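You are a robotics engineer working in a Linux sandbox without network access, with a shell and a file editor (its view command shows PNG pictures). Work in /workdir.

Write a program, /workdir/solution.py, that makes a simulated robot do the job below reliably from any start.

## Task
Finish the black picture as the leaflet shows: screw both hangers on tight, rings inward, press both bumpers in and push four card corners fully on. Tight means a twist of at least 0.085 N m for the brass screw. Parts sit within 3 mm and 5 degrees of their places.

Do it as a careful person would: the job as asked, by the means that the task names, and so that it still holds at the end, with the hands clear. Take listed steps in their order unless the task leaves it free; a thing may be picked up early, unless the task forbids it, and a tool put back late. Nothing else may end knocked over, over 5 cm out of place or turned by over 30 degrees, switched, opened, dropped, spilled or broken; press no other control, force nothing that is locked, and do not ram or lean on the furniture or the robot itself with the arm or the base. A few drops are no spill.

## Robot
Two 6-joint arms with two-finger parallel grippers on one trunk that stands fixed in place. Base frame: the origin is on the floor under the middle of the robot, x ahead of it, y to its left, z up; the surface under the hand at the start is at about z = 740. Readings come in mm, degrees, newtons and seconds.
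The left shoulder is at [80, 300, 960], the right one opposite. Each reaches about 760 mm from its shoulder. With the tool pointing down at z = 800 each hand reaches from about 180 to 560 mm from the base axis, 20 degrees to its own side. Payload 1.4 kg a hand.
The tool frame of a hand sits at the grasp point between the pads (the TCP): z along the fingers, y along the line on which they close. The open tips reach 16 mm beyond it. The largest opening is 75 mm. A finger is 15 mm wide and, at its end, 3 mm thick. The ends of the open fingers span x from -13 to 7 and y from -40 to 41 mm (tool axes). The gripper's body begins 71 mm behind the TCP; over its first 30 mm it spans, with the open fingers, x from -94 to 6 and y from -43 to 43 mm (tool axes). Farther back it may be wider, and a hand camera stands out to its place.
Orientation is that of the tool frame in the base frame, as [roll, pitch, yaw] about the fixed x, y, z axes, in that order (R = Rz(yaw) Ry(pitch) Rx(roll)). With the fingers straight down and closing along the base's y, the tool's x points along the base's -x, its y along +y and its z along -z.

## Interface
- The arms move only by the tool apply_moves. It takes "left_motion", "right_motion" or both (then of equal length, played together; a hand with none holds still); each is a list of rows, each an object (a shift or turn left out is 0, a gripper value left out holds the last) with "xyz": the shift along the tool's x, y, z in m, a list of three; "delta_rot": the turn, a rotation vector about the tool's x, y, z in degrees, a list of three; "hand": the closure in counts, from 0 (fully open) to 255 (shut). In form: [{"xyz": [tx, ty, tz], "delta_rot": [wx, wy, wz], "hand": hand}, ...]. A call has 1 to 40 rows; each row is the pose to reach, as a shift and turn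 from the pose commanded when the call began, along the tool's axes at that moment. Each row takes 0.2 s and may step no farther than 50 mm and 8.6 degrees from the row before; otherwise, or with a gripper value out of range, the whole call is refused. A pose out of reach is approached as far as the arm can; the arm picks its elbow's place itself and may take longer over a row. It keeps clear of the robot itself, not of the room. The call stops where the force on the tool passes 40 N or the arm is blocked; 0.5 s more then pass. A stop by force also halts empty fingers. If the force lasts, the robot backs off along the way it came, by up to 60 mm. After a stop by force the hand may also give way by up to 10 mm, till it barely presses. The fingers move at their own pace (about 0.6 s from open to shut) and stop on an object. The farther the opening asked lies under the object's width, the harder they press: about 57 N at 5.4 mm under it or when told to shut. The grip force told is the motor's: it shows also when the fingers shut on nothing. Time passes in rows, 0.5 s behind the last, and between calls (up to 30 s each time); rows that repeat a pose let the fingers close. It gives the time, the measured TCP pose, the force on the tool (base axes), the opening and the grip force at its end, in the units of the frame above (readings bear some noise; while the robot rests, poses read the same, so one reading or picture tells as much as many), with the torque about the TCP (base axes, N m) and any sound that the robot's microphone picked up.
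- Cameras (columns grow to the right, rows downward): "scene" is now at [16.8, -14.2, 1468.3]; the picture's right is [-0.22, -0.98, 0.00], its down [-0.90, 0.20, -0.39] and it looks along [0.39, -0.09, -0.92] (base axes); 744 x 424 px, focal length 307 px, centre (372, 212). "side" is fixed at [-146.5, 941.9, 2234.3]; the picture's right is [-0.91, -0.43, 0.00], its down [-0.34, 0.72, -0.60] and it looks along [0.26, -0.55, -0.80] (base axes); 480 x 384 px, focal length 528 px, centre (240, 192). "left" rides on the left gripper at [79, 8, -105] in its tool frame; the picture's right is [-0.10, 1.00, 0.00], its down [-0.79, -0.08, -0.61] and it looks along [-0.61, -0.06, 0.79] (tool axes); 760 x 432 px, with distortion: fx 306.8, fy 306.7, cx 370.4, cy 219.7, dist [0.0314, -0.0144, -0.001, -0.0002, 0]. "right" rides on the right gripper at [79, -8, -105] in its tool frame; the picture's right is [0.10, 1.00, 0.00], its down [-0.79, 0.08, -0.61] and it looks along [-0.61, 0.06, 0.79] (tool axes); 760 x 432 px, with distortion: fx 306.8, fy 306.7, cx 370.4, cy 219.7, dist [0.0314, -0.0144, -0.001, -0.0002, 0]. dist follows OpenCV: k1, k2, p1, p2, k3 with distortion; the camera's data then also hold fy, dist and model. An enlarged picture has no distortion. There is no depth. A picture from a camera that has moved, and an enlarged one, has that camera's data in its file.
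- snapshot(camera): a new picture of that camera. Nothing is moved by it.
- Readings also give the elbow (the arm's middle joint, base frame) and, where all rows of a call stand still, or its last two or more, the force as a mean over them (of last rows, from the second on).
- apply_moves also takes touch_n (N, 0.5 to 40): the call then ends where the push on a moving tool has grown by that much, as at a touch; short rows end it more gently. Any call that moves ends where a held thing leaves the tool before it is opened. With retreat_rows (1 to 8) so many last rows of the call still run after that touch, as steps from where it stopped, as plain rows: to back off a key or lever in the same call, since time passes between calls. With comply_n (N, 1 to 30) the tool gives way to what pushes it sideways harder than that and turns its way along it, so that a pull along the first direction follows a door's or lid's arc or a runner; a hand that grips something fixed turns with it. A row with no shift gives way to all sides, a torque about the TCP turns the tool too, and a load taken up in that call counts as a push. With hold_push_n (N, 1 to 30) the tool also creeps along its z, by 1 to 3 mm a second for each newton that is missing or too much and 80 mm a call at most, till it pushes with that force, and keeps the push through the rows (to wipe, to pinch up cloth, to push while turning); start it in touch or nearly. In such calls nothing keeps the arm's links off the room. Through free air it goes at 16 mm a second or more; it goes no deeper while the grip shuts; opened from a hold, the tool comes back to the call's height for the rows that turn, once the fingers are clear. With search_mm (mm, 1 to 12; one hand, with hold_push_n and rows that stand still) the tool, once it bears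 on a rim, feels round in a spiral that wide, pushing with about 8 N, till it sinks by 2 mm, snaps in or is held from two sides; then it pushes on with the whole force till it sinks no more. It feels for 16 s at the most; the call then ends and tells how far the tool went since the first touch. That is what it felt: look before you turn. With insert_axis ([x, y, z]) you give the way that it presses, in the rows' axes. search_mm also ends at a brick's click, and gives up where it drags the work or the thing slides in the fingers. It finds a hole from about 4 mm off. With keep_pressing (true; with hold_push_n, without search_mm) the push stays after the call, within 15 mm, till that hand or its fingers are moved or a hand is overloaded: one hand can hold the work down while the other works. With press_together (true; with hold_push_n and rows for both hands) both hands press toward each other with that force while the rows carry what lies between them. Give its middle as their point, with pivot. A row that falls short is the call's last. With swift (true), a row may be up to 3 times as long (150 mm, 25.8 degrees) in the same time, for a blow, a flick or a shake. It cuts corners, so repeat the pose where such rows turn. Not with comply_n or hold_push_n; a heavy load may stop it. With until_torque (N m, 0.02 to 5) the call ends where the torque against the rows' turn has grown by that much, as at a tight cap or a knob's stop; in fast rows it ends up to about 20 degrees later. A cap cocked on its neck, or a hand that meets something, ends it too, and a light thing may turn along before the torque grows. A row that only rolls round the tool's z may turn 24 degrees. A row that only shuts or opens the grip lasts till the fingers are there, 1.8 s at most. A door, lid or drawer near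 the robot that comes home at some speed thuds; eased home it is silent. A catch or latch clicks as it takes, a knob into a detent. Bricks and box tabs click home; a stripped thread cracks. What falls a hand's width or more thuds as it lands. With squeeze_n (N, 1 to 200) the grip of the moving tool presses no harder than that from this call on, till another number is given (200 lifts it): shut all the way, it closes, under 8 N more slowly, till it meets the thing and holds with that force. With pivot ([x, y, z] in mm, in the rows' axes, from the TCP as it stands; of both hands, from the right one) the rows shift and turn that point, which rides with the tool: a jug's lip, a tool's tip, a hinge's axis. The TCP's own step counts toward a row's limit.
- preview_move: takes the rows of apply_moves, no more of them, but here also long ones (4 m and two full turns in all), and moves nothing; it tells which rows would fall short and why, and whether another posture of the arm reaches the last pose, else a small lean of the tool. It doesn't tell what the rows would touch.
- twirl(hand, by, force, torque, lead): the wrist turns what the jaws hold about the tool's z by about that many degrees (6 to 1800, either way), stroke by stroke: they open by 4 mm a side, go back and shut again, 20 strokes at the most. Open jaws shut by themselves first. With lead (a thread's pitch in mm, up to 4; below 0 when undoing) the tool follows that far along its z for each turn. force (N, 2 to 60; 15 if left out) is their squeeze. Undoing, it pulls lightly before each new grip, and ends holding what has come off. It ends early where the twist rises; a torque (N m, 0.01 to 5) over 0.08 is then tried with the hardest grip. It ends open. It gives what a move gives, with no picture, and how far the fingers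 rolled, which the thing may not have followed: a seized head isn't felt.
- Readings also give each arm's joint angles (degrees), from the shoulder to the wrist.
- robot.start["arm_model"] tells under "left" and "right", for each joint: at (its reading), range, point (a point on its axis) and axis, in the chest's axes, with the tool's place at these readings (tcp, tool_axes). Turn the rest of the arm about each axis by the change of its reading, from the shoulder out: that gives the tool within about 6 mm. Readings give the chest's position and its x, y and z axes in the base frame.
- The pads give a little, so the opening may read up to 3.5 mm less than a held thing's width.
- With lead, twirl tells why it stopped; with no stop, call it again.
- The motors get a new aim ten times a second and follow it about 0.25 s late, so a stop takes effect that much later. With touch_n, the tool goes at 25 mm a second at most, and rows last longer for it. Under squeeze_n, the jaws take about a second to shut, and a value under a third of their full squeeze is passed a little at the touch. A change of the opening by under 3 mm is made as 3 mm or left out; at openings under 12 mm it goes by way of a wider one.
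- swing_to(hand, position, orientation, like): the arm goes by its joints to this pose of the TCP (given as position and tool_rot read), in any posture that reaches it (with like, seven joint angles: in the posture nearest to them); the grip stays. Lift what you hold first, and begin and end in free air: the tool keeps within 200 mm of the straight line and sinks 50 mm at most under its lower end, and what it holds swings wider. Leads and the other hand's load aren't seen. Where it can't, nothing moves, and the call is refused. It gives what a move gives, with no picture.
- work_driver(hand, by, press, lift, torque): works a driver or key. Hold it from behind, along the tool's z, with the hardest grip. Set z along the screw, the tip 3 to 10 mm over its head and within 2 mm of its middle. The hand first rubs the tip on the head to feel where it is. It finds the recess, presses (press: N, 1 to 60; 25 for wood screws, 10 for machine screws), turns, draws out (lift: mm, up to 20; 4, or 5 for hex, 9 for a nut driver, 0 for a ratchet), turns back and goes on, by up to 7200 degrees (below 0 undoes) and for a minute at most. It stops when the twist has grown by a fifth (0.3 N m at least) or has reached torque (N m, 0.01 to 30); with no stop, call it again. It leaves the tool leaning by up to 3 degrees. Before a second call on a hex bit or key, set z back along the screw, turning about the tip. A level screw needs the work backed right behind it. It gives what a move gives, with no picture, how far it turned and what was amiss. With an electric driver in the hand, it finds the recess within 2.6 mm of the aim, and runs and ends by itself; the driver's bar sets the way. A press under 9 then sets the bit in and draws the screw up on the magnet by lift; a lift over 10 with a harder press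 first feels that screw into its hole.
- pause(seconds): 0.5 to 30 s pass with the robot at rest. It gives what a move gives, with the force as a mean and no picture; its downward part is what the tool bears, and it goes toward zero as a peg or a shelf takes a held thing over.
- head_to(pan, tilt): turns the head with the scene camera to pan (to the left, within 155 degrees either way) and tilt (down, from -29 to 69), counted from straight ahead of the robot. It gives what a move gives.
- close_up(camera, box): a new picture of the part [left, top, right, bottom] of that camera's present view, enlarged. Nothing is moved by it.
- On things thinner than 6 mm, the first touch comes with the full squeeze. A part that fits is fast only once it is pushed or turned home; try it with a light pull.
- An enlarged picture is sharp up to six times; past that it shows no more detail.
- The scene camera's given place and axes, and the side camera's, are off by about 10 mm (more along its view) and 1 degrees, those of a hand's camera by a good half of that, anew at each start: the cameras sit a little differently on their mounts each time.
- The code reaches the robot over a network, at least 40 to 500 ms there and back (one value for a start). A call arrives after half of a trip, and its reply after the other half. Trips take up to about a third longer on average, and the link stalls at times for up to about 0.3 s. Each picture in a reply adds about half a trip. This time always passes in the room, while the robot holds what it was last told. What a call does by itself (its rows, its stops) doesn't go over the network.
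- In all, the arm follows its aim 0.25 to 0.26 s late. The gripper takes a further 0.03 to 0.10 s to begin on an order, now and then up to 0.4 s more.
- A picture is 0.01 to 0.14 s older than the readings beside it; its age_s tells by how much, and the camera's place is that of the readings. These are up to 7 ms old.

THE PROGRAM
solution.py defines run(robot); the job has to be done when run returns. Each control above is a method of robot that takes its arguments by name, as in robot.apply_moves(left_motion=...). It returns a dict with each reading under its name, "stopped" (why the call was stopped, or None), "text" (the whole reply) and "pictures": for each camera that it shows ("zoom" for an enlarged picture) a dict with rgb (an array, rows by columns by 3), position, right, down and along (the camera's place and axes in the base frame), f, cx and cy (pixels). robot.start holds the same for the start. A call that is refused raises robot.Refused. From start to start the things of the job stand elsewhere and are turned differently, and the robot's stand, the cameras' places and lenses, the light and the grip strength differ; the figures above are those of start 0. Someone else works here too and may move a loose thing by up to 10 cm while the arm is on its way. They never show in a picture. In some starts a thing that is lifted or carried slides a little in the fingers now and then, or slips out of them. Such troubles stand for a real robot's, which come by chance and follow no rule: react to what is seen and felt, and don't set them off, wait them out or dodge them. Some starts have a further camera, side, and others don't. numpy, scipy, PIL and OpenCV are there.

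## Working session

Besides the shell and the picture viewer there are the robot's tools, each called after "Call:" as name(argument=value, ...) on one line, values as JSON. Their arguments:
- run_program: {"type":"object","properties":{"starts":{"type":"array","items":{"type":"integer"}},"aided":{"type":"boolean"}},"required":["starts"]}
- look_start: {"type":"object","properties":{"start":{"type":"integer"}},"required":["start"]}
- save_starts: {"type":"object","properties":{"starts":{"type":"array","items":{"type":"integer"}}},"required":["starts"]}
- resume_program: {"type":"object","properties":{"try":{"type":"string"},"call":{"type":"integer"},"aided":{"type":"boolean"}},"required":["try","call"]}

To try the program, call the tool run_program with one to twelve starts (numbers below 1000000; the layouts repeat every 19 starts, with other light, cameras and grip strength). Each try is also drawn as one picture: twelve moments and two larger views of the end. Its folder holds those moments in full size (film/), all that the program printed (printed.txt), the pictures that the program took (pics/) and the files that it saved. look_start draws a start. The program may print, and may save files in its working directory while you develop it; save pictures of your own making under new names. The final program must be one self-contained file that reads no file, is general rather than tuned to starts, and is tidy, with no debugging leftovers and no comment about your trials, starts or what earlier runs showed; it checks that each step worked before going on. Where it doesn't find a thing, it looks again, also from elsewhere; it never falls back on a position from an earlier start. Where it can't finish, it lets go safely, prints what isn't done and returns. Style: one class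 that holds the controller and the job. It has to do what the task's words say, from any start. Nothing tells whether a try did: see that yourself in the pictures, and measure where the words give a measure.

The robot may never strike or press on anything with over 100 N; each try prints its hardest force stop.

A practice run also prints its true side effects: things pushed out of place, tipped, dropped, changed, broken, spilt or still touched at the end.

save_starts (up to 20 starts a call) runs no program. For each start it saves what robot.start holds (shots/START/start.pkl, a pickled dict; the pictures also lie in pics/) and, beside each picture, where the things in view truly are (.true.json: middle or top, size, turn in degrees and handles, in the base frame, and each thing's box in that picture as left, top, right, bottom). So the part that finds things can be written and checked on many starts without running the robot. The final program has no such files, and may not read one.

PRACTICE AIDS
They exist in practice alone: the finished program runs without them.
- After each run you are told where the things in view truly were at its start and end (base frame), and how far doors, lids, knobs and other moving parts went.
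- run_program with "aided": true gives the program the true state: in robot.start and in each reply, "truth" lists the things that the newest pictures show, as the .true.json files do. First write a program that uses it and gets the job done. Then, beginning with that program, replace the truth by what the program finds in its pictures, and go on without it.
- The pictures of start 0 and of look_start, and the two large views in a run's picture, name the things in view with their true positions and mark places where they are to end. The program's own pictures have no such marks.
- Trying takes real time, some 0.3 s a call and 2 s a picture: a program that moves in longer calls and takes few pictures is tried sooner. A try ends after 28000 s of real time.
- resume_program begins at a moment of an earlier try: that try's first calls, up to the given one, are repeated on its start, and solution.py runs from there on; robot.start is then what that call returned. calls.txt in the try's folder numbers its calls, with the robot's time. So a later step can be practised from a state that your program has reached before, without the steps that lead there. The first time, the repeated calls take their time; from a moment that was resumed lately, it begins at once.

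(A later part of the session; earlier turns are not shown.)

Call:
run_program(starts=[8,17,6,7], aided=true)

```text
start 8: the program ran to its end; ended at 901 s after 533 calls; force stops 0; side effects: none; picture: runs/040_start8/film.png
truly, at the start (base frame, mm): corner protector middle [373.0, 185.0, 754.0], turned -175.0 degrees; corner protector middle [381.0, 86.0, 754.0], turned -175.0 degrees; corner protector middle [497.0, 95.0, 754.0], turned -175.0 degrees; corner protector middle [489.0, 195.0, 754.0], turned -175.0 degrees; strap hanger middle [407.0, -506.0, 762.0], turned -89.0 degrees; strap hanger middle [323.0, -533.0, 762.0], turned 88.0 degrees; brass screw middle [541.0, -400.0, 759.0], turned 52.0 degrees; wall bumper middle [469.0, -516.0, 759.0], turned -103.0 degrees; brass screw middle [302.0, -425.0, 748.0], turned 78.0 degrees; wall bumper middle [569.0, -406.0, 759.0], turned -101.0 degrees; electric cross screwdriver middle [530.0, -510.0, 910.0], turned -90.0 degrees; hanger board middle [445.0, -481.0, 748.0], turned -90.0 degrees; black picture frame middle [450.0, -166.0, 813.0], turned -90.0 degrees; corner board middle [435.0, 140.0, 745.0], turned -85.0 degrees; tool block middle [530.0, -511.0, 786.0], turned -90.0 degrees; picture cradle middle [450.0, -166.0, 777.0], turned -90.0 degrees
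truly, at the end (base frame, mm): corner protector middle [373.0, 185.0, 754.0], turned -175.0 degrees; corner protector middle [381.0, 86.0, 754.0], turned -175.0 degrees; corner protector middle [497.0, 95.0, 754.0], turned -175.0 degrees; corner protector middle [489.0, 195.0, 754.0], turned -175.0 degrees; strap hanger middle [487.0, -92.0, 835.0], turned -92.0 degrees; strap hanger middle [484.0, -243.0, 835.0], turned 88.0 degrees; brass screw middle [487.0, -82.0, 821.0], turned 87.0 degrees; wall bumper middle [469.0, -516.0, 759.0], turned -103.0 degrees; brass screw middle [484.0, -252.0, 821.0], turned 73.0 degrees; wall bumper middle [569.0, -406.0, 759.0], turned -101.0 degrees; hanger board middle [445.0, -481.0, 748.0], turned -90.0 degrees; electric cross screwdriver middle [532.0, -507.0, 910.0], turned -90.0 degrees; way bar (green end pushed in: it drives in; red: o middle [526.0, -508.0, 860.0], slid to 5.0 (shut -5.0, open 5.0)
truly, parts that move: way bar (green end pushed in: it drives in; red: o slides from -5 (shut) to 5 (open) mm: 5 at the start, 5 to 5 on the way, 5 at the end; electric cross screwdriver shaft turns from 0 (shut) to 360 (open) degrees: -0 at the start, -5305.5 to -0 on the way, -5305.5 at the end

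start 17: the program ran to its end; ended at 912 s after 497 calls; force stops 0; side effects: none; picture: runs/040_start17/film.png
truly, at the start (base frame, mm): corner protector middle [330.0, 392.0, 754.0], turned -179.0 degrees; corner protector middle [331.0, 292.0, 754.0], turned -179.0 degrees; corner protector middle [447.0, 293.0, 754.0], turned -179.0 degrees; corner protector middle [446.0, 393.0, 754.0], turned -179.0 degrees; strap hanger middle [272.0, -317.0, 762.0], turned 84.0 degrees; strap hanger middle [279.0, -255.0, 762.0], turned 144.0 degrees; brass screw middle [330.0, -361.0, 759.0], turned 78.0 degrees; wall bumper middle [321.0, -328.0, 759.0], turned -51.0 degrees; brass screw middle [331.0, -269.0, 759.0], turned -55.0 degrees; wall bumper middle [516.0, -202.0, 759.0], turned -24.0 degrees; black picture frame middle [400.0, 34.0, 813.0], turned -90.0 degrees; electric cross screwdriver middle [482.0, -311.0, 910.0], turned -90.0 degrees; way bar (green end pushed in: it drives in; red: o middle [477.0, -311.0, 859.0], slid to 5.0 (shut -5.0, open 5.0); picture cradle middle [400.0, 34.0, 777.0], turned -90.0 degrees; hanger board middle [397.0, -282.0, 748.0], turned -90.0 degrees; electric cross screwdriver shaft middle [482.0, -312.0, 806.0], turned to -0.0 degrees (shut 0.0, open 360.0)
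truly, at the end (base frame, mm): corner protector middle [330.0, 392.0, 754.0], turned -179.0 degrees; corner protector middle [331.0, 292.0, 754.0], turned -179.0 degrees; corner protector middle [447.0, 293.0, 754.0], turned -179.0 degrees; corner protector middle [446.0, 393.0, 754.0], turned -179.0 degrees; strap hanger middle [437.0, 110.0, 835.0], turned -88.0 degrees; strap hanger middle [435.0, -41.0, 835.0], turned 89.0 degrees; brass screw middle [434.0, -51.0, 821.0], turned 154.0 degrees; wall bumper middle [321.0, -328.0, 759.0], turned -51.0 degrees; brass screw middle [436.0, 119.0, 821.0], turned 16.0 degrees; wall bumper middle [516.0, -202.0, 759.0], turned -24.0 degrees; electric cross screwdriver middle [479.0, -310.0, 910.0], turned -89.0 degrees; way bar (green end pushed in: it drives in; red: o middle [475.0, -311.0, 859.0], slid to 5.0 (shut -5.0, open 5.0); corner board middle [389.0, 342.0, 745.0], turned -89.0 degrees; hanger board middle [397.0, -282.0, 748.0], turned -90.0 degrees; electric cross screwdriver shaft middle [481.0, -312.0, 806.0], turned to -4482.4 degrees (shut 0.0, open 360.0); tool block middle [482.0, -312.0, 786.0], turned -90.0 degrees
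truly, parts that move: way bar (green end pushed in: it drives in; red: o slides from -5 (shut) to 5 (open) mm: 5 at the start, 5 to 5 on the way, 5 at the end; electric cross screwdriver shaft turns from 0 (shut) to 360 (open) degrees: -0 at the start, -4482.4 to -0 on the way, -4482.4 at the end

start 6: the program ran to its end; ended at 1090 s after 528 calls; force stops 0; side effects: none; picture: runs/040_start6/film.png
truly, at the start (base frame, mm): corner protector middle [301.0, 246.0, 754.0], turned -179.0 degrees; corner protector middle [303.0, 146.0, 754.0], turned -179.0 degrees; corner protector middle [419.0, 149.0, 754.0], turned -179.0 degrees; corner protector middle [416.0, 249.0, 754.0], turned -179.0 degrees; strap hanger middle [254.0, -409.0, 762.0], turned 90.0 degrees; strap hanger middle [193.0, -391.0, 751.0], turned -180.0 degrees; brass screw middle [347.0, -548.0, 748.0], turned 61.0 degrees; brass screw middle [368.0, -375.0, 759.0], turned 164.0 degrees; wall bumper middle [397.0, -343.0, 759.0], turned -171.0 degrees; electric cross screwdriver middle [430.0, -460.0, 910.0], turned -90.0 degrees; way bar (green end pushed in: it drives in; red: o middle [425.0, -460.0, 859.0], slid to 5.0 (shut -5.0, open 5.0); electric cross screwdriver shaft middle [430.0, -461.0, 806.0], turned to -0.0 degrees (shut 0.0, open 360.0); tool block middle [430.0, -461.0, 786.0], turned -90.0 degrees; hanger board middle [345.0, -431.0, 748.0], turned -90.0 degrees; corner board middle [360.0, 197.0, 745.0], turned -89.0 degrees; black picture frame middle [350.0, -116.0, 813.0], turned -90.0 degrees
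truly, at the end (base frame, mm): corner protector middle [301.0, 246.0, 754.0], turned -179.0 degrees; corner protector middle [303.0, 146.0, 754.0], turned -179.0 degrees; corner protector middle [419.0, 149.0, 754.0], turned -179.0 degrees; corner protector middle [416.0, 249.0, 754.0], turned -179.0 degrees; strap hanger middle [386.0, -42.0, 835.0], turned -90.0 degrees; strap hanger middle [384.0, -193.0, 835.0], turned 88.0 degrees; brass screw middle [383.0, -202.0, 821.0], turned -114.0 degrees; wall bumper middle [202.0, -462.0, 748.0], turned -49.0 degrees; brass screw middle [387.0, -32.0, 821.0], turned -176.0 degrees; wall bumper middle [397.0, -343.0, 759.0], turned -171.0 degrees; electric cross screwdriver middle [428.0, -459.0, 910.0], turned -90.0 degrees; way bar (green end pushed in: it drives in; red: o middle [424.0, -460.0, 859.0], slid to 5.0 (shut -5.0, open 5.0); hanger board middle [345.0, -431.0, 748.0], turned -90.0 degrees; electric cross screwdriver shaft middle [430.0, -461.0, 806.0], turned to -4489.4 degrees (shut 0.0, open 360.0); tool block middle [430.0, -461.0, 786.0], turned -90.0 degrees; black picture frame middle [350.0, -116.0, 813.0], turned -91.0 degrees
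truly, parts that move: way bar (green end pushed in: it drives in; red: o slides from -5 (shut) to 5 (open) mm: 5 at the start, 5 to 5 on the way, 5 at the end; electric cross screwdriver shaft turns from 0 (shut) to 360 (open) degrees: -0 at the start, -4489.4 to -0 on the way, -4489.4 at the end

start 7: the program ran to its end; ended at 1038 s after 546 calls; force stops 0; side effects: hang tools power is still touched; picture: runs/040_start7/film.png
truly, at the start (base frame, mm): corner protector middle [444.0, 352.0, 754.0], turned 171.0 degrees; corner protector middle [428.0, 254.0, 754.0], turned 171.0 degrees; corner protector middle [543.0, 236.0, 754.0], turned 171.0 degrees; corner protector middle [558.0, 334.0, 754.0], turned 171.0 degrees; strap hanger middle [518.0, -380.0, 762.0], turned -85.0 degrees; strap hanger middle [371.0, -273.0, 762.0], turned 164.0 degrees; brass screw middle [586.0, -251.0, 759.0], turned -40.0 degrees; wall bumper middle [369.0, -366.0, 759.0], turned 49.0 degrees; brass screw middle [451.0, -370.0, 759.0], turned -9.0 degrees; corner board middle [493.0, 294.0, 745.0], turned -99.0 degrees; electric cross screwdriver middle [580.0, -360.0, 910.0], turned -90.0 degrees; way bar (green end pushed in: it drives in; red: o middle [575.0, -360.0, 859.0], slid to 5.0 (shut -5.0, open 5.0); hanger board middle [495.0, -331.0, 748.0], turned -90.0 degrees; electric cross screwdriver shaft middle [580.0, -360.0, 806.0], turned to -0.0 degrees (shut 0.0, open 360.0); tool block middle [580.0, -361.0, 786.0], turned -90.0 degrees
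truly, at the end (base frame, mm): corner protector middle [444.0, 352.0, 754.0], turned 171.0 degrees; corner protector middle [428.0, 254.0, 754.0], turned 171.0 degrees; corner protector middle [543.0, 236.0, 754.0], turned 171.0 degrees; corner protector middle [558.0, 334.0, 754.0], turned 171.0 degrees; strap hanger middle [536.0, 60.0, 835.0], turned -91.0 degrees; strap hanger middle [534.0, -91.0, 835.0], turned 91.0 degrees; brass screw middle [536.0, 68.0, 821.0], turned -7.0 degrees; brass screw middle [534.0, -102.0, 831.0], turned 61.0 degrees; wall bumper middle [517.0, -266.0, 759.0], turned -170.0 degrees; electric cross screwdriver middle [535.0, -101.0, 991.0], turned -72.0 degrees; way bar (green end pushed in: it drives in; red: o middle [531.0, -103.0, 941.0], slid to 5.0 (shut -5.0, open 5.0); electric cross screwdriver shaft middle [536.0, -101.0, 888.0], turned to -2241.4 degrees (shut 0.0, open 360.0); black picture frame middle [500.0, -16.0, 813.0], turned -90.0 degrees; picture cradle middle [500.0, -16.0, 777.0], turned -90.0 degrees; hanger leaflet middle [831.0, 61.0, 873.0], turned -84.0 degrees; corner board middle [493.0, 294.0, 745.0], turned -99.0 degrees
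truly, parts that move: way bar (green end pushed in: it drives in; red: o slides from -5 (shut) to 5 (open) mm: 5 at the start, 5 to 5 on the way, 5 at the end; electric cross screwdriver shaft turns from 0 (shut) to 360 (open) degrees: -0 at the start, -2241.4 to -0 on the way, -2241.4 at the end
EXC
```

```bash
cd /workdir; for s in 8 17 6 7; do echo "--- $s"; ./lg 040_start$s | grep -E "STEP|tried|gauge|: |^set|square|move" | sed 's/ yaw.*//' | cut -c1-110; done
```

```text
--- 8
25:STEP draw_picture cradle # 47 102.1
26:STEP mount_hanger left screw # 47 102.1
27:move left hanger right 21.6 20.0 0.59 # 47 102.1
gauge [-0.5 -0.1 -0.7]
52:move left screw right 9 -20.0 1.18 # 91 167.1
gauge [0.9 0 1.5]
tried [-1.6 0.1 0] aim [-0.4 -0.1] trim [0 0] TRUE [0.2 -0.2 0]
square left hanger right 21.6 25.0 1.13 # 135 230.6
96:STEP mount_hanger right screw # 147 247.3
97:move right hanger right 21.6 -10.0 1.18 # 147 247.3
gauge [1 -0.6 -0.2]
122:move right screw right 9 -15.0 1.2 # 189 310.1
gauge [-0.7 0.7 0.7]
tried [-0.7 0 0.4] aim [0 0.3] trim [0 0] TRUE [-0.8 0.2 0]
156:STEP tighten left screw # 224 362.1
set [0.3 -0.2 3] err [-0.1 -0.1 -2.4 0.1 -0.1 0] F [1.8 1.1 -1.8] w 41.8 # 246
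set [0 -0.1 -2.1] err [0.1 -0.1 -2.8 0.3 0.1 0] F [2.5 0.3 -1.5] w 41.8 # 252
>> #263 heard: click
203:STEP tighten right screw # 270 456.9
set [-3.4 1.1 0.2] err [0.9 -1.2 -4.9 -0.3 -0.2 -0.2] F [2.2 -0.2 -1.7] w 41.8 # 286
set [-5.2 2.8 0.5] err [0.4 -0.5 -4.5 0.2 -0.1 -0.2] F [2.2 -0.4 -1.6] w 41.8 # 292
set [4.4 -1.1 4.7] err [3.5 -0.2 -0.8 0 -0.8 -0.1] F [1.3 -0.6 -1.8] w 41.8 # 298
set [-3.4 0.4 3] err [1 -0.3 -5.3 0 -0.1 -0.2] F [1.7 0 -2.1] w 41.8 # 305
set [5 -0.9 -0.5] err [4.3 -0.1 -1.2 0.1 -0.8 -0.1] F [0.9 -0.3 -2.6] w 41.8 # 311
set [-4.6 1.7 0.8] err [0.2 0.2 -5.2 0.2 0.1 -0.2] F [2.2 -0.3 -2.1] w 41.8 # 317
right screw: the bit does not find the recess
right screw: the hole in the driver's block is not found
right screw: the hole in the driver's block is not found
299:STEP tighten right screw # 467 782.4
set [-0.8 0.6 -2] err [2 -0.9 -3.1 -0.1 -0.4 -0.1] F [0.9 -0.7 -2.2] w 41.8 # 498
>> #510 heard: click
344:STEP inspect left hanger # 527 896.6
346:STEP inspect right hanger # 528 896.6
348:STEP inspect upper left corner # 529 896.6
350:STEP inspect upper right corner # 530 896.6
352:STEP inspect lower left corner # 531 896.6
354:STEP inspect lower right corner # 532 896.6
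Not done: left bumper, right bumper, upper left corner, upper right corner, lower left corner, lower right cor
--- 17
22:STEP draw_picture cradle # 40 99.8
23:STEP mount_hanger left screw # 40 99.8
24:move left hanger right 21.6 25.0 0.71 # 40 99.8
gauge [0.9 -1.1 -1.3]
49:move left screw right 9 -30.0 1.1 # 75 157.5
left screw: the screw is not where it was
65:STEP mount_hanger left screw # 93 171.9
66:move left screw right 9 -80.0 0.33 relay # 93 171.9
left screw: the screw is not seen in the hand
78:STEP mount_hanger left screw # 116 238.4
79:move left screw right 9 -80.0 0.18 relay # 116 238.4
86:move left screw right 9 -80.0 0.37 relay # 137 279.6
93:move left screw right 9 50.0 0.13 relay # 164 323.7
100:move left screw right 9 -30.0 1.05 # 182 361.9
102:move left screw right 9 -75.0 0.35 relay # 184 367.8
109:move left screw left 9 35.0 1.12 # 200 398.7
gauge [-1.6 -0.8 -1.3]
tried [-0.2 0.2 -1.8] aim [0 0] trim [0 0] TRUE [-0.8 -0.2 1]
143:STEP mount_hanger right screw # 240 462.7
144:move right hanger right 21.6 -15.0 1.17 relay # 240 462.7
151:move right hanger right 21.6 -15.0 1.2 # 257 499.4
gauge [1.8 -0.1 0.6]
176:move right hanger right 21.6 -15.0 1.21 # 307 573.3
gauge [0.9 -1 0]
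201:move right screw right 9 -15.0 1.22 # 346 628.0
gauge [0.3 -1.4 0]
tried [1.5 -0.9 2.4] aim [0.2 0.1] trim [0 0] TRUE [1.2 -0.8 2]
tried [-0.4 0.2 0.1] aim [0.1 0.1] trim [-0.5 0.3] TRUE [0.2 0.2 0]
square right hanger right 21.6 -15.0 1.21 # 388 695.8
253:STEP tighten left screw # 401 714.4
set [1.3 -1.1 -0.8] err [1.1 -0.7 -1.1 0.2 -0.3 -0.1] F [1 1.3 -0.9] w 42.0 # 427
set [0 -0.1 -0.9] err [0.1 -0.7 -2.3 -0.1 0 -0.1] F [1.3 1.1 -0.8] w 41.8 # 433
>> #443 heard: click
299:STEP tighten right screw # 450 816.2
set [0 -0.2 -4] err [0.3 -0.4 -3.2 0 -0.2 -0.1] F [-0.2 -1.9 -1.8] w 41.8 # 462
>> #473 heard: click
339:STEP inspect left hanger # 491 906.9
341:STEP inspect right hanger # 492 906.9
343:STEP inspect upper left corner # 493 906.9
345:STEP inspect upper right corner # 494 906.9
347:STEP inspect lower left corner # 495 906.9
349:STEP inspect lower right corner # 496 906.9
Not done: left bumper, right bumper, upper left corner, upper right corner, lower left corner, lower right cor
--- 6
25:STEP draw_picture cradle # 47 156.8
26:STEP mount_hanger left screw # 47 156.8
27:move left hanger right 21.6 -5.0 1.13 # 47 156.8
gauge [2.1 0.4 0.9]
52:move left screw right 9 0.0 1.18 # 86 224.8
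gauge [0 -0.8 0.1]
tried [-1.8 -2.7 2.3] aim [0.1 0.3] trim [0 0] TRUE [-1.8 -3.2 2]
tried [-1.8 -1.6 2.5] aim [-0.2 0.1] trim [0.7 1.1] TRUE [-1.8 -1.2 2]
tried [-0.7 -1.1 2.4] aim [-0.2 0.1] trim [1.2 1.5] TRUE [-0.8 -1.2 2]
tried [-1.2 -0.8 2.3] aim [-0.3 0.1] trim [1.4 1.5] TRUE [-1.8 -1.2 2]
tried [-0.1 -1.6 2.3] aim [-0.3 0.2] trim [1.5 1.5] TRUE [-0.8 -1.2 2]
tried [-0.6 -1.4 2.5] aim [-0.3 0.2] trim [1.4 1.5] TRUE [-0.8 -1.2 2]
tried [0.5 -0.8 2.2] aim [-0.3 0.2] trim [1.5 1.5] TRUE [0.2 -1.2 2]
tried [-0.8 -1.6 2.8] aim [-0.3 0.2] trim [1.2 1.5] TRUE [-0.8 -1.2 2]
tried [-0.7 -1.1 2.7] aim [-0.2 0.2] trim [1.4 1.5] TRUE [-0.8 -1.2 2]
left screw: the screw does not find its hole
174:STEP mount_hanger left screw # 217 531.2
175:move left screw right 9 10.0 1.08 # 217 531.2
gauge [0.6 -0.3 0.2]
tried [-0.7 0.2 -0.4] aim [-0.3 0.2] trim [0 0] TRUE [0.2 -0.2 0]
square left hanger right 21.6 5.0 1.23 # 252 590.8
234:STEP mount_hanger right screw # 280 621.6
235:move right hanger right 2 20.0 0.28 relay # 280 621.6
242:move right hanger right 14.4 -25.0 0.07 relay # 297 667.0
249:move right hanger right 21.6 5.0 1.24 # 312 699.9
gauge [1.4 -0.6 0.7]
274:move right screw right 9 0.0 0.69 # 353 756.5
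right screw: the screw is not where it was
282:STEP mount_hanger right screw # 360 772.2
283:move right screw right 9 80.0 0.35 relay # 360 772.2
right screw: the fingers do not get to the screw
292:STEP mount_hanger right screw # 373 797.3
293:move right screw right 9 80.0 0.37 relay # 373 797.3
300:move right screw right 9 50.0 0.15 # 397 840.3
gauge [0.5 0 2.2]
tried [-1.1 0.3 0.3] aim [-0.5 0] trim [0 0] TRUE [-1.8 0.2 0]
334:STEP tighten left screw # 436 898.5
set [-0.1 0 -7.5] err [-0.1 0.2 -2.7 0 0.1 0] F [1.3 -0.7 -0.5] w 41.8 # 459
>> #471 heard: click
378:STEP tighten right screw # 481 997.9
set [-0.1 0 -4.3] err [0.2 -0.3 -3.7 0.1 0 -0.3] F [1.5 0 1.2] w 41.8 # 493
>> #504 heard: click
418:STEP inspect left hanger # 522 1085.2
420:STEP inspect right hanger # 523 1085.2
422:STEP inspect upper left corner # 524 1085.2
424:STEP inspect upper right corner # 525 1085.2
426:STEP inspect lower left corner # 526 1085.2
428:STEP inspect lower right corner # 527 1085.2
Not done: left bumper, right bumper, upper left corner, upper right corner, lower left corner, lower right cor
--- 7
22:STEP draw_picture cradle # 37 94.8
23:STEP mount_hanger left screw # 37 94.8
24:move left hanger right 2 -30.0 0.32 # 37 94.8
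gauge [2.1 0.9 2.1]
49:move left screw right 9 -35.0 1.01 # 75 161.2
gauge [2.2 0.5 1.1]
tried [3.4 0.9 2.5] aim [-0.1 0] trim [0 0] TRUE [4.2 0.8 2]
tried [-1.5 -0.2 0.2] aim [0.2 -0.1] trim [-1.2 -0.3] TRUE [-0.8 -0.2 0]
91:STEP mount_hanger right screw # 117 224.4
92:move right hanger right 21.6 -20.0 0.98 # 117 224.4
gauge [1.1 -0.3 0.9]
117:move right screw right 9 -30.0 1.16 # 172 305.4
gauge [2.2 0 1.1]
tried [1.4 0.4 1] aim [0.7 -0.3] trim [0 0] TRUE [0.2 0.2 1]
tried [2.2 -0.1 0.3] aim [1.3 0.1] trim [-0.2 -0.2] TRUE [-0.8 -0.8 0]
tried [1.9 0.1 0.2] aim [0.7 0] trim [-0.6 -0.2] TRUE [-1.8 -0.8 0]
square right hanger right 21.6 -30.0 1.03 # 226 386.8
179:STEP tighten left screw # 239 405.6
set [0.2 0.5 -4.3] err [0 0.3 -2.2 0 -0.1 -0.1] F [1.6 0.7 -1.4] w 42.0 # 267
>> #272 stopped in row 10 (right hand): the arm was blocked; the commanded pose is now the measured one
left screw: the driver did not click
218:STEP tighten left screw # 288 508.2
set [0.3 0.6 -0.8] err [0 0.3 -2.3 0.2 -0.1 -0.1] F [1.1 1.1 -2.3] w 41.8 # 310
>> #315 stopped in row 10 (right hand): the arm was blocked; the commanded pose is now the measured one
left screw: the driver did not click
258:STEP tighten left screw # 335 608.9
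set [-0.1 -0.3 1.1] err [0.4 -0.4 -3.1 0.1 0.1 -0.1] F [1.1 0.8 -3] w 41.8 # 361
set [0.2 -0.1 5] err [0.2 0 -2.9 0.2 -0.1 0] F [1.1 1 -2.3] w 41.8 # 367
set [0.5 -0.2 3.2] err [1.1 -0.2 -2.5 0.3 -0.2 0.1] F [1.6 0.3 -1.8] w 41.8 # 373
set [0.7 -0.2 3.1] err [1.4 -0.2 -2.6 0.2 -0.3 -0.2] F [2.7 0.7 -2.3] w 41.8 # 380
set [-0.3 -0.1 4.3] err [0.1 -0.2 -3.5 -0.1 -0.1 -0.2] F [1.7 1.8 -3] w 41.8 # 386
set [0.2 -0.3 2.9] err [0.9 0 -2.5 0.1 -0.1 -0.2] F [1.7 1.4 -1.9] w 41.8 # 392
left screw: the bit does not find the recess
317:STEP tighten left screw # 404 747.1
set [0.6 0.1 -1.8] err [0.8 -0.1 -3.5 0.1 0.1 -0.1] F [3.5 1.8 0.4] w 41.8 # 426
>> #431 heard: click
353:STEP tighten right screw # 438 822.5
set [-4.4 0.6 5.6] err [1.6 -0.6 -3.2 -0.1 -0.2 -0.1] F [1.5 0.5 -3] w 41.8 # 450
set [5.7 0.9 -1.6] err [4 0.9 -2 0.3 -0.6 -0.2] F [2.3 0.3 -2.5] w 41.8 # 456
set [-3.8 -0.3 2.9] err [-0.1 -0.7 -5 0.1 0 -0.2] F [3.2 2.3 -1.9] w 41.8 # 462
set [-3.7 0.5 2.1] err [-0.2 -0.5 -3.9 0.2 0.1 0.1] F [1.3 1.3 -2.9] w 41.8 # 469
set [2.7 -1.6 -7.2] err [0.5 -0.6 -4.6 0 -0.1 0.1] F [1.4 0.8 -2] w 41.8 # 475
set [3 -1 -6.5] err [-0.1 -0.5 -2.1 0.1 0.1 0.1] F [0.2 -0.6 -1] w 41.8 # 481
right screw: the bit does not find the recess
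410:STEP tighten right screw # 493 935.1
set [-5.3 0 3.3] err [-0.3 -1.1 -5.1 -0.2 0.1 -0.1] F [0.6 0.9 -2.9] w 41.8 # 515
set [2.6 -0.9 -4.6] err [0.3 -0.7 -1.3 -0.1 0 -0.1] F [0.9 0.2 0.8] w 41.8 # 521
set [-1.5 0.1 2.6] err [-0.2 -0.8 -4.3 0.1 0.2 0] F [3.2 1 -2.1] w 41.8 # 527
set [1.8 -0.3 -1.3] err [0.4 -0.5 -2.1 0.1 -0.1 -0.1] F [1.1 0.3 -0.2] w 41.8 # 534
set [2.8 0 -4.7] err [0.3 -0.3 -2.3 0.1 -0.3 -0.1] F [1 0.4 -3.3] w 41.8 # 540
set [1.7 0.2 -1] err [1.3 -0.4 -1.2 0.1 -0.2 -0.1] F [0.8 0.5 -0.9] w 41.8 # 546
right screw: the bit does not find the recess
RuntimeError: the bit does not find the recess
try: experiment(spy)
try: job.run()
if job.troubles>=MAXT: raise KeyError('too many troubles')
KeyError: 'too many troubles'
```

```bash
cd /workdir; wc -l src/*; cat src/j_driver.py
```

```text
   184 src/a_geom.py
   165 src/b_shapes.py
   270 src/c_vision.py
   294 src/d_motion.py
   103 src/e_look.py
   114 src/f_survey.py
    98 src/g_plan.py
   218 src/h_handle.py
   138 src/i_find.py
   165 src/j_driver.py
   260 src/k_job.py
   123 src/l_whole.py
     4 src/z_run.py
  2136 total
    # ------------------------------------------------------------ the driver

    def driver_hold(self):
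        """The arm, hold and tool pose with which the driver gets from its block to both screws."""
        driver, choices = self.driver, []
        heads = np.array([self.picture @ shift(*hole, z) for hole in SCREW_HOLES for z in (0, 15)])
        for arm in self.arms:
            at_work = self.hold_ease(arm, driver, heads, DRIVER.holds, ROUND)[0].min(0)
            for hold, ease in zip(DRIVER.holds, at_work):
                for tool in driver.pose @ DRIVER.alike @ inverse(hold.grip) if ease > 0 else ():
                    way = np.array([tool, tool @ shift(z=-55), shift(z=85) @ tool])
                    at_block = self.ease(arm, way, FULL_OPENING, ('driver',)).min()
                    choices.append((min(ease, at_block) + 0.1 * (ease + at_block), arm, hold, tool))
        self.require(choices and max(choice[0] for choice in choices) > 0, 'no hold gets the driver to the screws')
        return max(choices, key=lambda choice: choice[0])

    def take_driver(self):
        """Draws the driver out of its block. Gives the arm that holds it."""
        if self.driver.pose is None and not self.find_driver(self.look()):
            self.driver.pose = None
            self.require(False, 'the driver is not found')
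        driver = self.driver
        _, arm, hold, tool = self.driver_hold()
        self.approach(arm, tool @ shift(z=np.array([-90.0, -75, -60, -52])), FULL_OPENING)
        doubt, seen = spread(6, 6, 3, 1, 1, 5), driver.pose
        for distance in (45, 0):
            view = self.look(arm)
            fit = align(view, DRIVER, seen, spread(5, 5, 3, 0.7, 0.7, 4), (10, 6, 3, 2))
            print('   driver', gap(fit.pose, seen), round(fit.score, 2), 'v', view.index, hold.pitch)  # DEV
            if fit.score < 0.5:
                self.lose(driver)
            seen, doubt = merge(seen, doubt, fit, view.pose[:3, 3])
            tool = self.tool_for(DRIVER, seen, hold.grip, tool)
            self.glide(arm, tool @ shift(z=-distance))
        self.settle(arm, tool, (0, 0, 0), 0.8, (1, 1, 1))
        self.set_jaws(arm, 0)
        self.send(arm, np.array([arm.aim] * 2))
        arm.held, arm.hold, arm.grip, arm.source = driver, hold, inverse(self.tool(arm)) @ seen, seen
        self.require(self.holding(arm), 'the fingers missed the driver')
        arm.weight = 3.0
        del self.boxes['driver']
        for height in (10, 40, 85):
            self.push(arm, shift(z=height) @ tool, arm.grip[:3, 3], (0, 0, 0))
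        return arm

    def stow_driver(self, arm):
        """Puts the driver back into the hole in its block."""
        tool, tip = arm.source @ inverse(arm.grip), arm.grip[:3, 3]
        self.approach(arm, shift(z=np.array([85.0, 95, 78])) @ tool)
        ahead, aside = unit(tool[:3, 2] * (1, 1, 0)), tool[:3, 1] * (1, 1, 0)
        for across, along in itertools.product((0, 5, -5, 10, -10), (-1, -7, 4)):
            over = shift(*along * ahead + across * aside) @ tool
            self.glide(arm, shift(z=72) @ over)
            self.settle(arm, shift(z=70) @ over, tip, 1.2)
            self.glide(arm, shift(z=52) @ over, stride=6, learn=0)
            where(self, arm, tool, tip, 'stow')  # DEV
            if carry(self.tool(arm), tip)[2] < arm.source[2, 3] + 57:
                break
        else:
            self.glide(arm, shift(z=80) @ over)
            self.require(False, "the hole in the driver's block is not found")
        self.glide(arm, shift(z=25) @ over, shift(z=-1) @ over, stride=10, learn=0)
        where(self, arm, tool, tip, 'stow')  # DEV
        arm.held, arm.weight = None, 0.0
        self.push(arm, self.tool(arm), tip, (0, 0, 0))
        self.set_jaws(arm, FULL_OPENING)
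        self.glide(arm, self.tool(arm) @ shift(z=-55), stride=16)
        self.set_box('driver', self.driver.pose, *DRIVER.room)

    def tip_error(self, arm, screw, watched=False):
        """By how much the bit's tip truly lies farther from the screw than reckoned, seen from two sides.

        With watched, the other hand's camera is already in place.
        """
        watcher, head, bit = self.other(arm), carry(screw.pose, (0, 0, 16)), self.tool(arm) @ arm.grip
        sights, firmness, pull = [], np.eye(3) / 4.0**2, np.zeros(3)
        for looker, in_place in ((None, True), (watcher, watched), (watcher, False), (watcher, False), (watcher, False)):
            if len(sights) == 2 or not (in_place or self.watch(watcher, bit, head, sights)):
                break
            view = self.look_at(looker, head + (0, 0, 8), 28)
            start = shift(*np.linalg.solve(firmness, pull)) @ bit
            fits = [self.refit(view, model, pose, reach, spread(3, 3, 3, 0.7, 0.7, 1))
                    for model, pose, reach in ((BIT, start, 10), (SCREW_HEAD, screw.pose, 6))]
            sight = unit(head - view.pose[:3, 3])
            level = unit(np.cross(sight, (0, 0, 1)))
            across = np.array([level / 0.2, np.cross(sight, level) / 0.6])
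            error = (fits[0].pose - bit)[:3, 3] - carry(fits[1].pose, (0, 0, 16)) + head
            print('   tip', across @ error * (0.2, 0.6), 'sight', sight, [round(float(f.score), 2) for f in fits], 'v', view.index)  # DEV
            if min(fit.score for fit in fits) > 0.35:
                sights.append(sight)
                firmness, pull = firmness + across.T @ across, pull + across.T @ across @ error
        self.require(sights, 'the screw and the bit are not seen')
        return np.linalg.solve(firmness, pull)

    def watch(self, arm, bit, point, sights):
        """Takes the hand's camera to where it sees the point under the bit, across the earlier lines of sight."""
        self.set_box('bit', bit, (-30, -30, 0), (30, 30, 230))
        joints, cameras = self.viewpoints(arm, point, (230.0, 280.0, 330.0, 400.0), 22, ('bit',))
        lines = np.linspace(point, cameras[:, :3, 3], 12, axis=1)
        centres, radii = self.spheres(self.other(arm), self.other(arm).joints)
        clear = (norm(lines[:, :, None] - centres) - radii).min((1, 2), initial=99) > 12
        ways = point - cameras[:, :3, 3]
        merit = (-norm(ways) / 500 - self.effort(arm, joints) / 400 + 0.3 * self.random.random(len(ways))
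                 - 2 * ((unit(ways) @ np.reshape(sights or [(0, 0, 1)], (-1, 3)).T)**2).max(1))
        arrived = any(self.travel(arm, goal, FULL_OPENING) for goal in joints[clear][np.argsort(-merit[clear])[:3]])
        del self.boxes['bit']
        return arrived

    def set_bit(self, arm, screw):
        """Sets the bit into the screw's recess under a light push."""
        screw.pose = self.picture @ shift(*screw.seat[:2, 3], (inverse(self.picture) @ screw.pose)[2, 3])
        head, tip = screw.pose @ shift(z=16), arm.grip[:3, 3]
        tool = self.hold_ease(arm, self.driver, [head], [Record(grip=arm.grip, opening=arm.opening, worth=1)], ROUND)[1][0, 0]
        self.approach(arm, shift(z=np.array([20.0, 28, 38])) @ tool)
        self.glide(arm, shift(z=14) @ tool)
        error, trim = self.tip_error(arm, screw), np.zeros(3)
        for rehearsals in [(1, 1 / 2), (1 / 2,), (1 / 2,)] * 2:
            for learn in rehearsals:
                self.swoop(arm, shift(*trim - error) @ tool, tip, 4, learn)
            error = self.tip_error(arm, screw, True)
            aim = shift(*trim - error) @ tool
            where(self, arm, aim, tip, f'over {error}'); truth(self, 'shaft')  # DEV
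            self.swoop(arm, aim, tip, -5.5, 0)
            miss = carry(self.tool(arm), tip) + self.tip_error(arm, screw, True) - head[:3, 3]
            where(self, arm, aim, tip, f'set {miss}'); truth(self, 'shaft')  # DEV
            if norm(miss[:2]) < np.interp(miss[2], (-2, 0, 1.5), (1.5, 1, 0)):
                return
            trim = np.clip(trim - 0.3 * miss * (1, 1, 0), -1.5, 1.5)
        self.require(False, 'the bit does not find the recess')

    def drive(self, arm, screw):
        """Presses the driver into the screw, which starts it, till its clutch clicks."""
        self.set_bit(arm, screw)
        self.park(self.other(arm))
        tool, tip, force, sunk = self.tool(arm), arm.grip[:3, 3], 5, np.zeros(3)
        for _ in range(30):
            ran = self.push(arm, shift(z=sunk[2] - 1) @ tool, tip, (0, 0, -force), hold=6)
            before, sunk = sunk, carry(self.tool(arm), tip) - carry(tool, tip)
            screw.tight = 'click' in self.reply['text']
            if _ < 2 or screw.tight or _ % 6 == 5: where(self, arm, tool, tip, force); truth(self, 'shaft', *['brass'] * screw.tight)  # DEV
            if screw.tight or not (ran and self.holding(arm)) or norm(sunk[:2]) > 6 or sunk[2] < -SCREW_TRAVEL - 6:
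                break
            force = min(force + 2 * (force < 10 or before[2] - sunk[2] < 0.5), 17)
        screw.pose = self.picture @ screw.seat @ shift(z=-SCREW_TRAVEL) if screw.tight else screw.pose
        self.require(self.holding(arm), 'the driver has left the hand')
        self.withdraw(arm, shift(*sunk * (0.5, 0.5, 1)) @ tool)
        truth(self, 'brass', 'hanger')  # DEV
        self.require(screw.tight, 'the driver did not click')

    def withdraw(self, arm, tool):
        """Takes the twist off the bit and lifts it out of the screw, seeing to it that the picture stays down."""
        tip = arm.grip[:3, 3]
        for untwist in (2, 5, 0, 8, -3, 12):
            slack = stepped(tool @ shift(*tip), (0, 0, 0, 0, 0, untwist)) @ shift(*-tip)
            self.push(arm, slack, tip, (0, 0, -0.5), hold=2)
            where(self, arm, tool, tip, f'untwist {untwist}'); truth(self, 'shaft')  # DEV
            for height in (12, 19, 26):
                self.push(arm, shift(z=height) @ slack, tip, (0, 0, 0), 4)
                where(self, arm, tool, tip, f'up {height}'); truth(self, 'shaft')  # DEV
                if not self.track_picture(5):
                    break
            else:
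                return
        self.require(False, 'the bit sticks in the screw')
```

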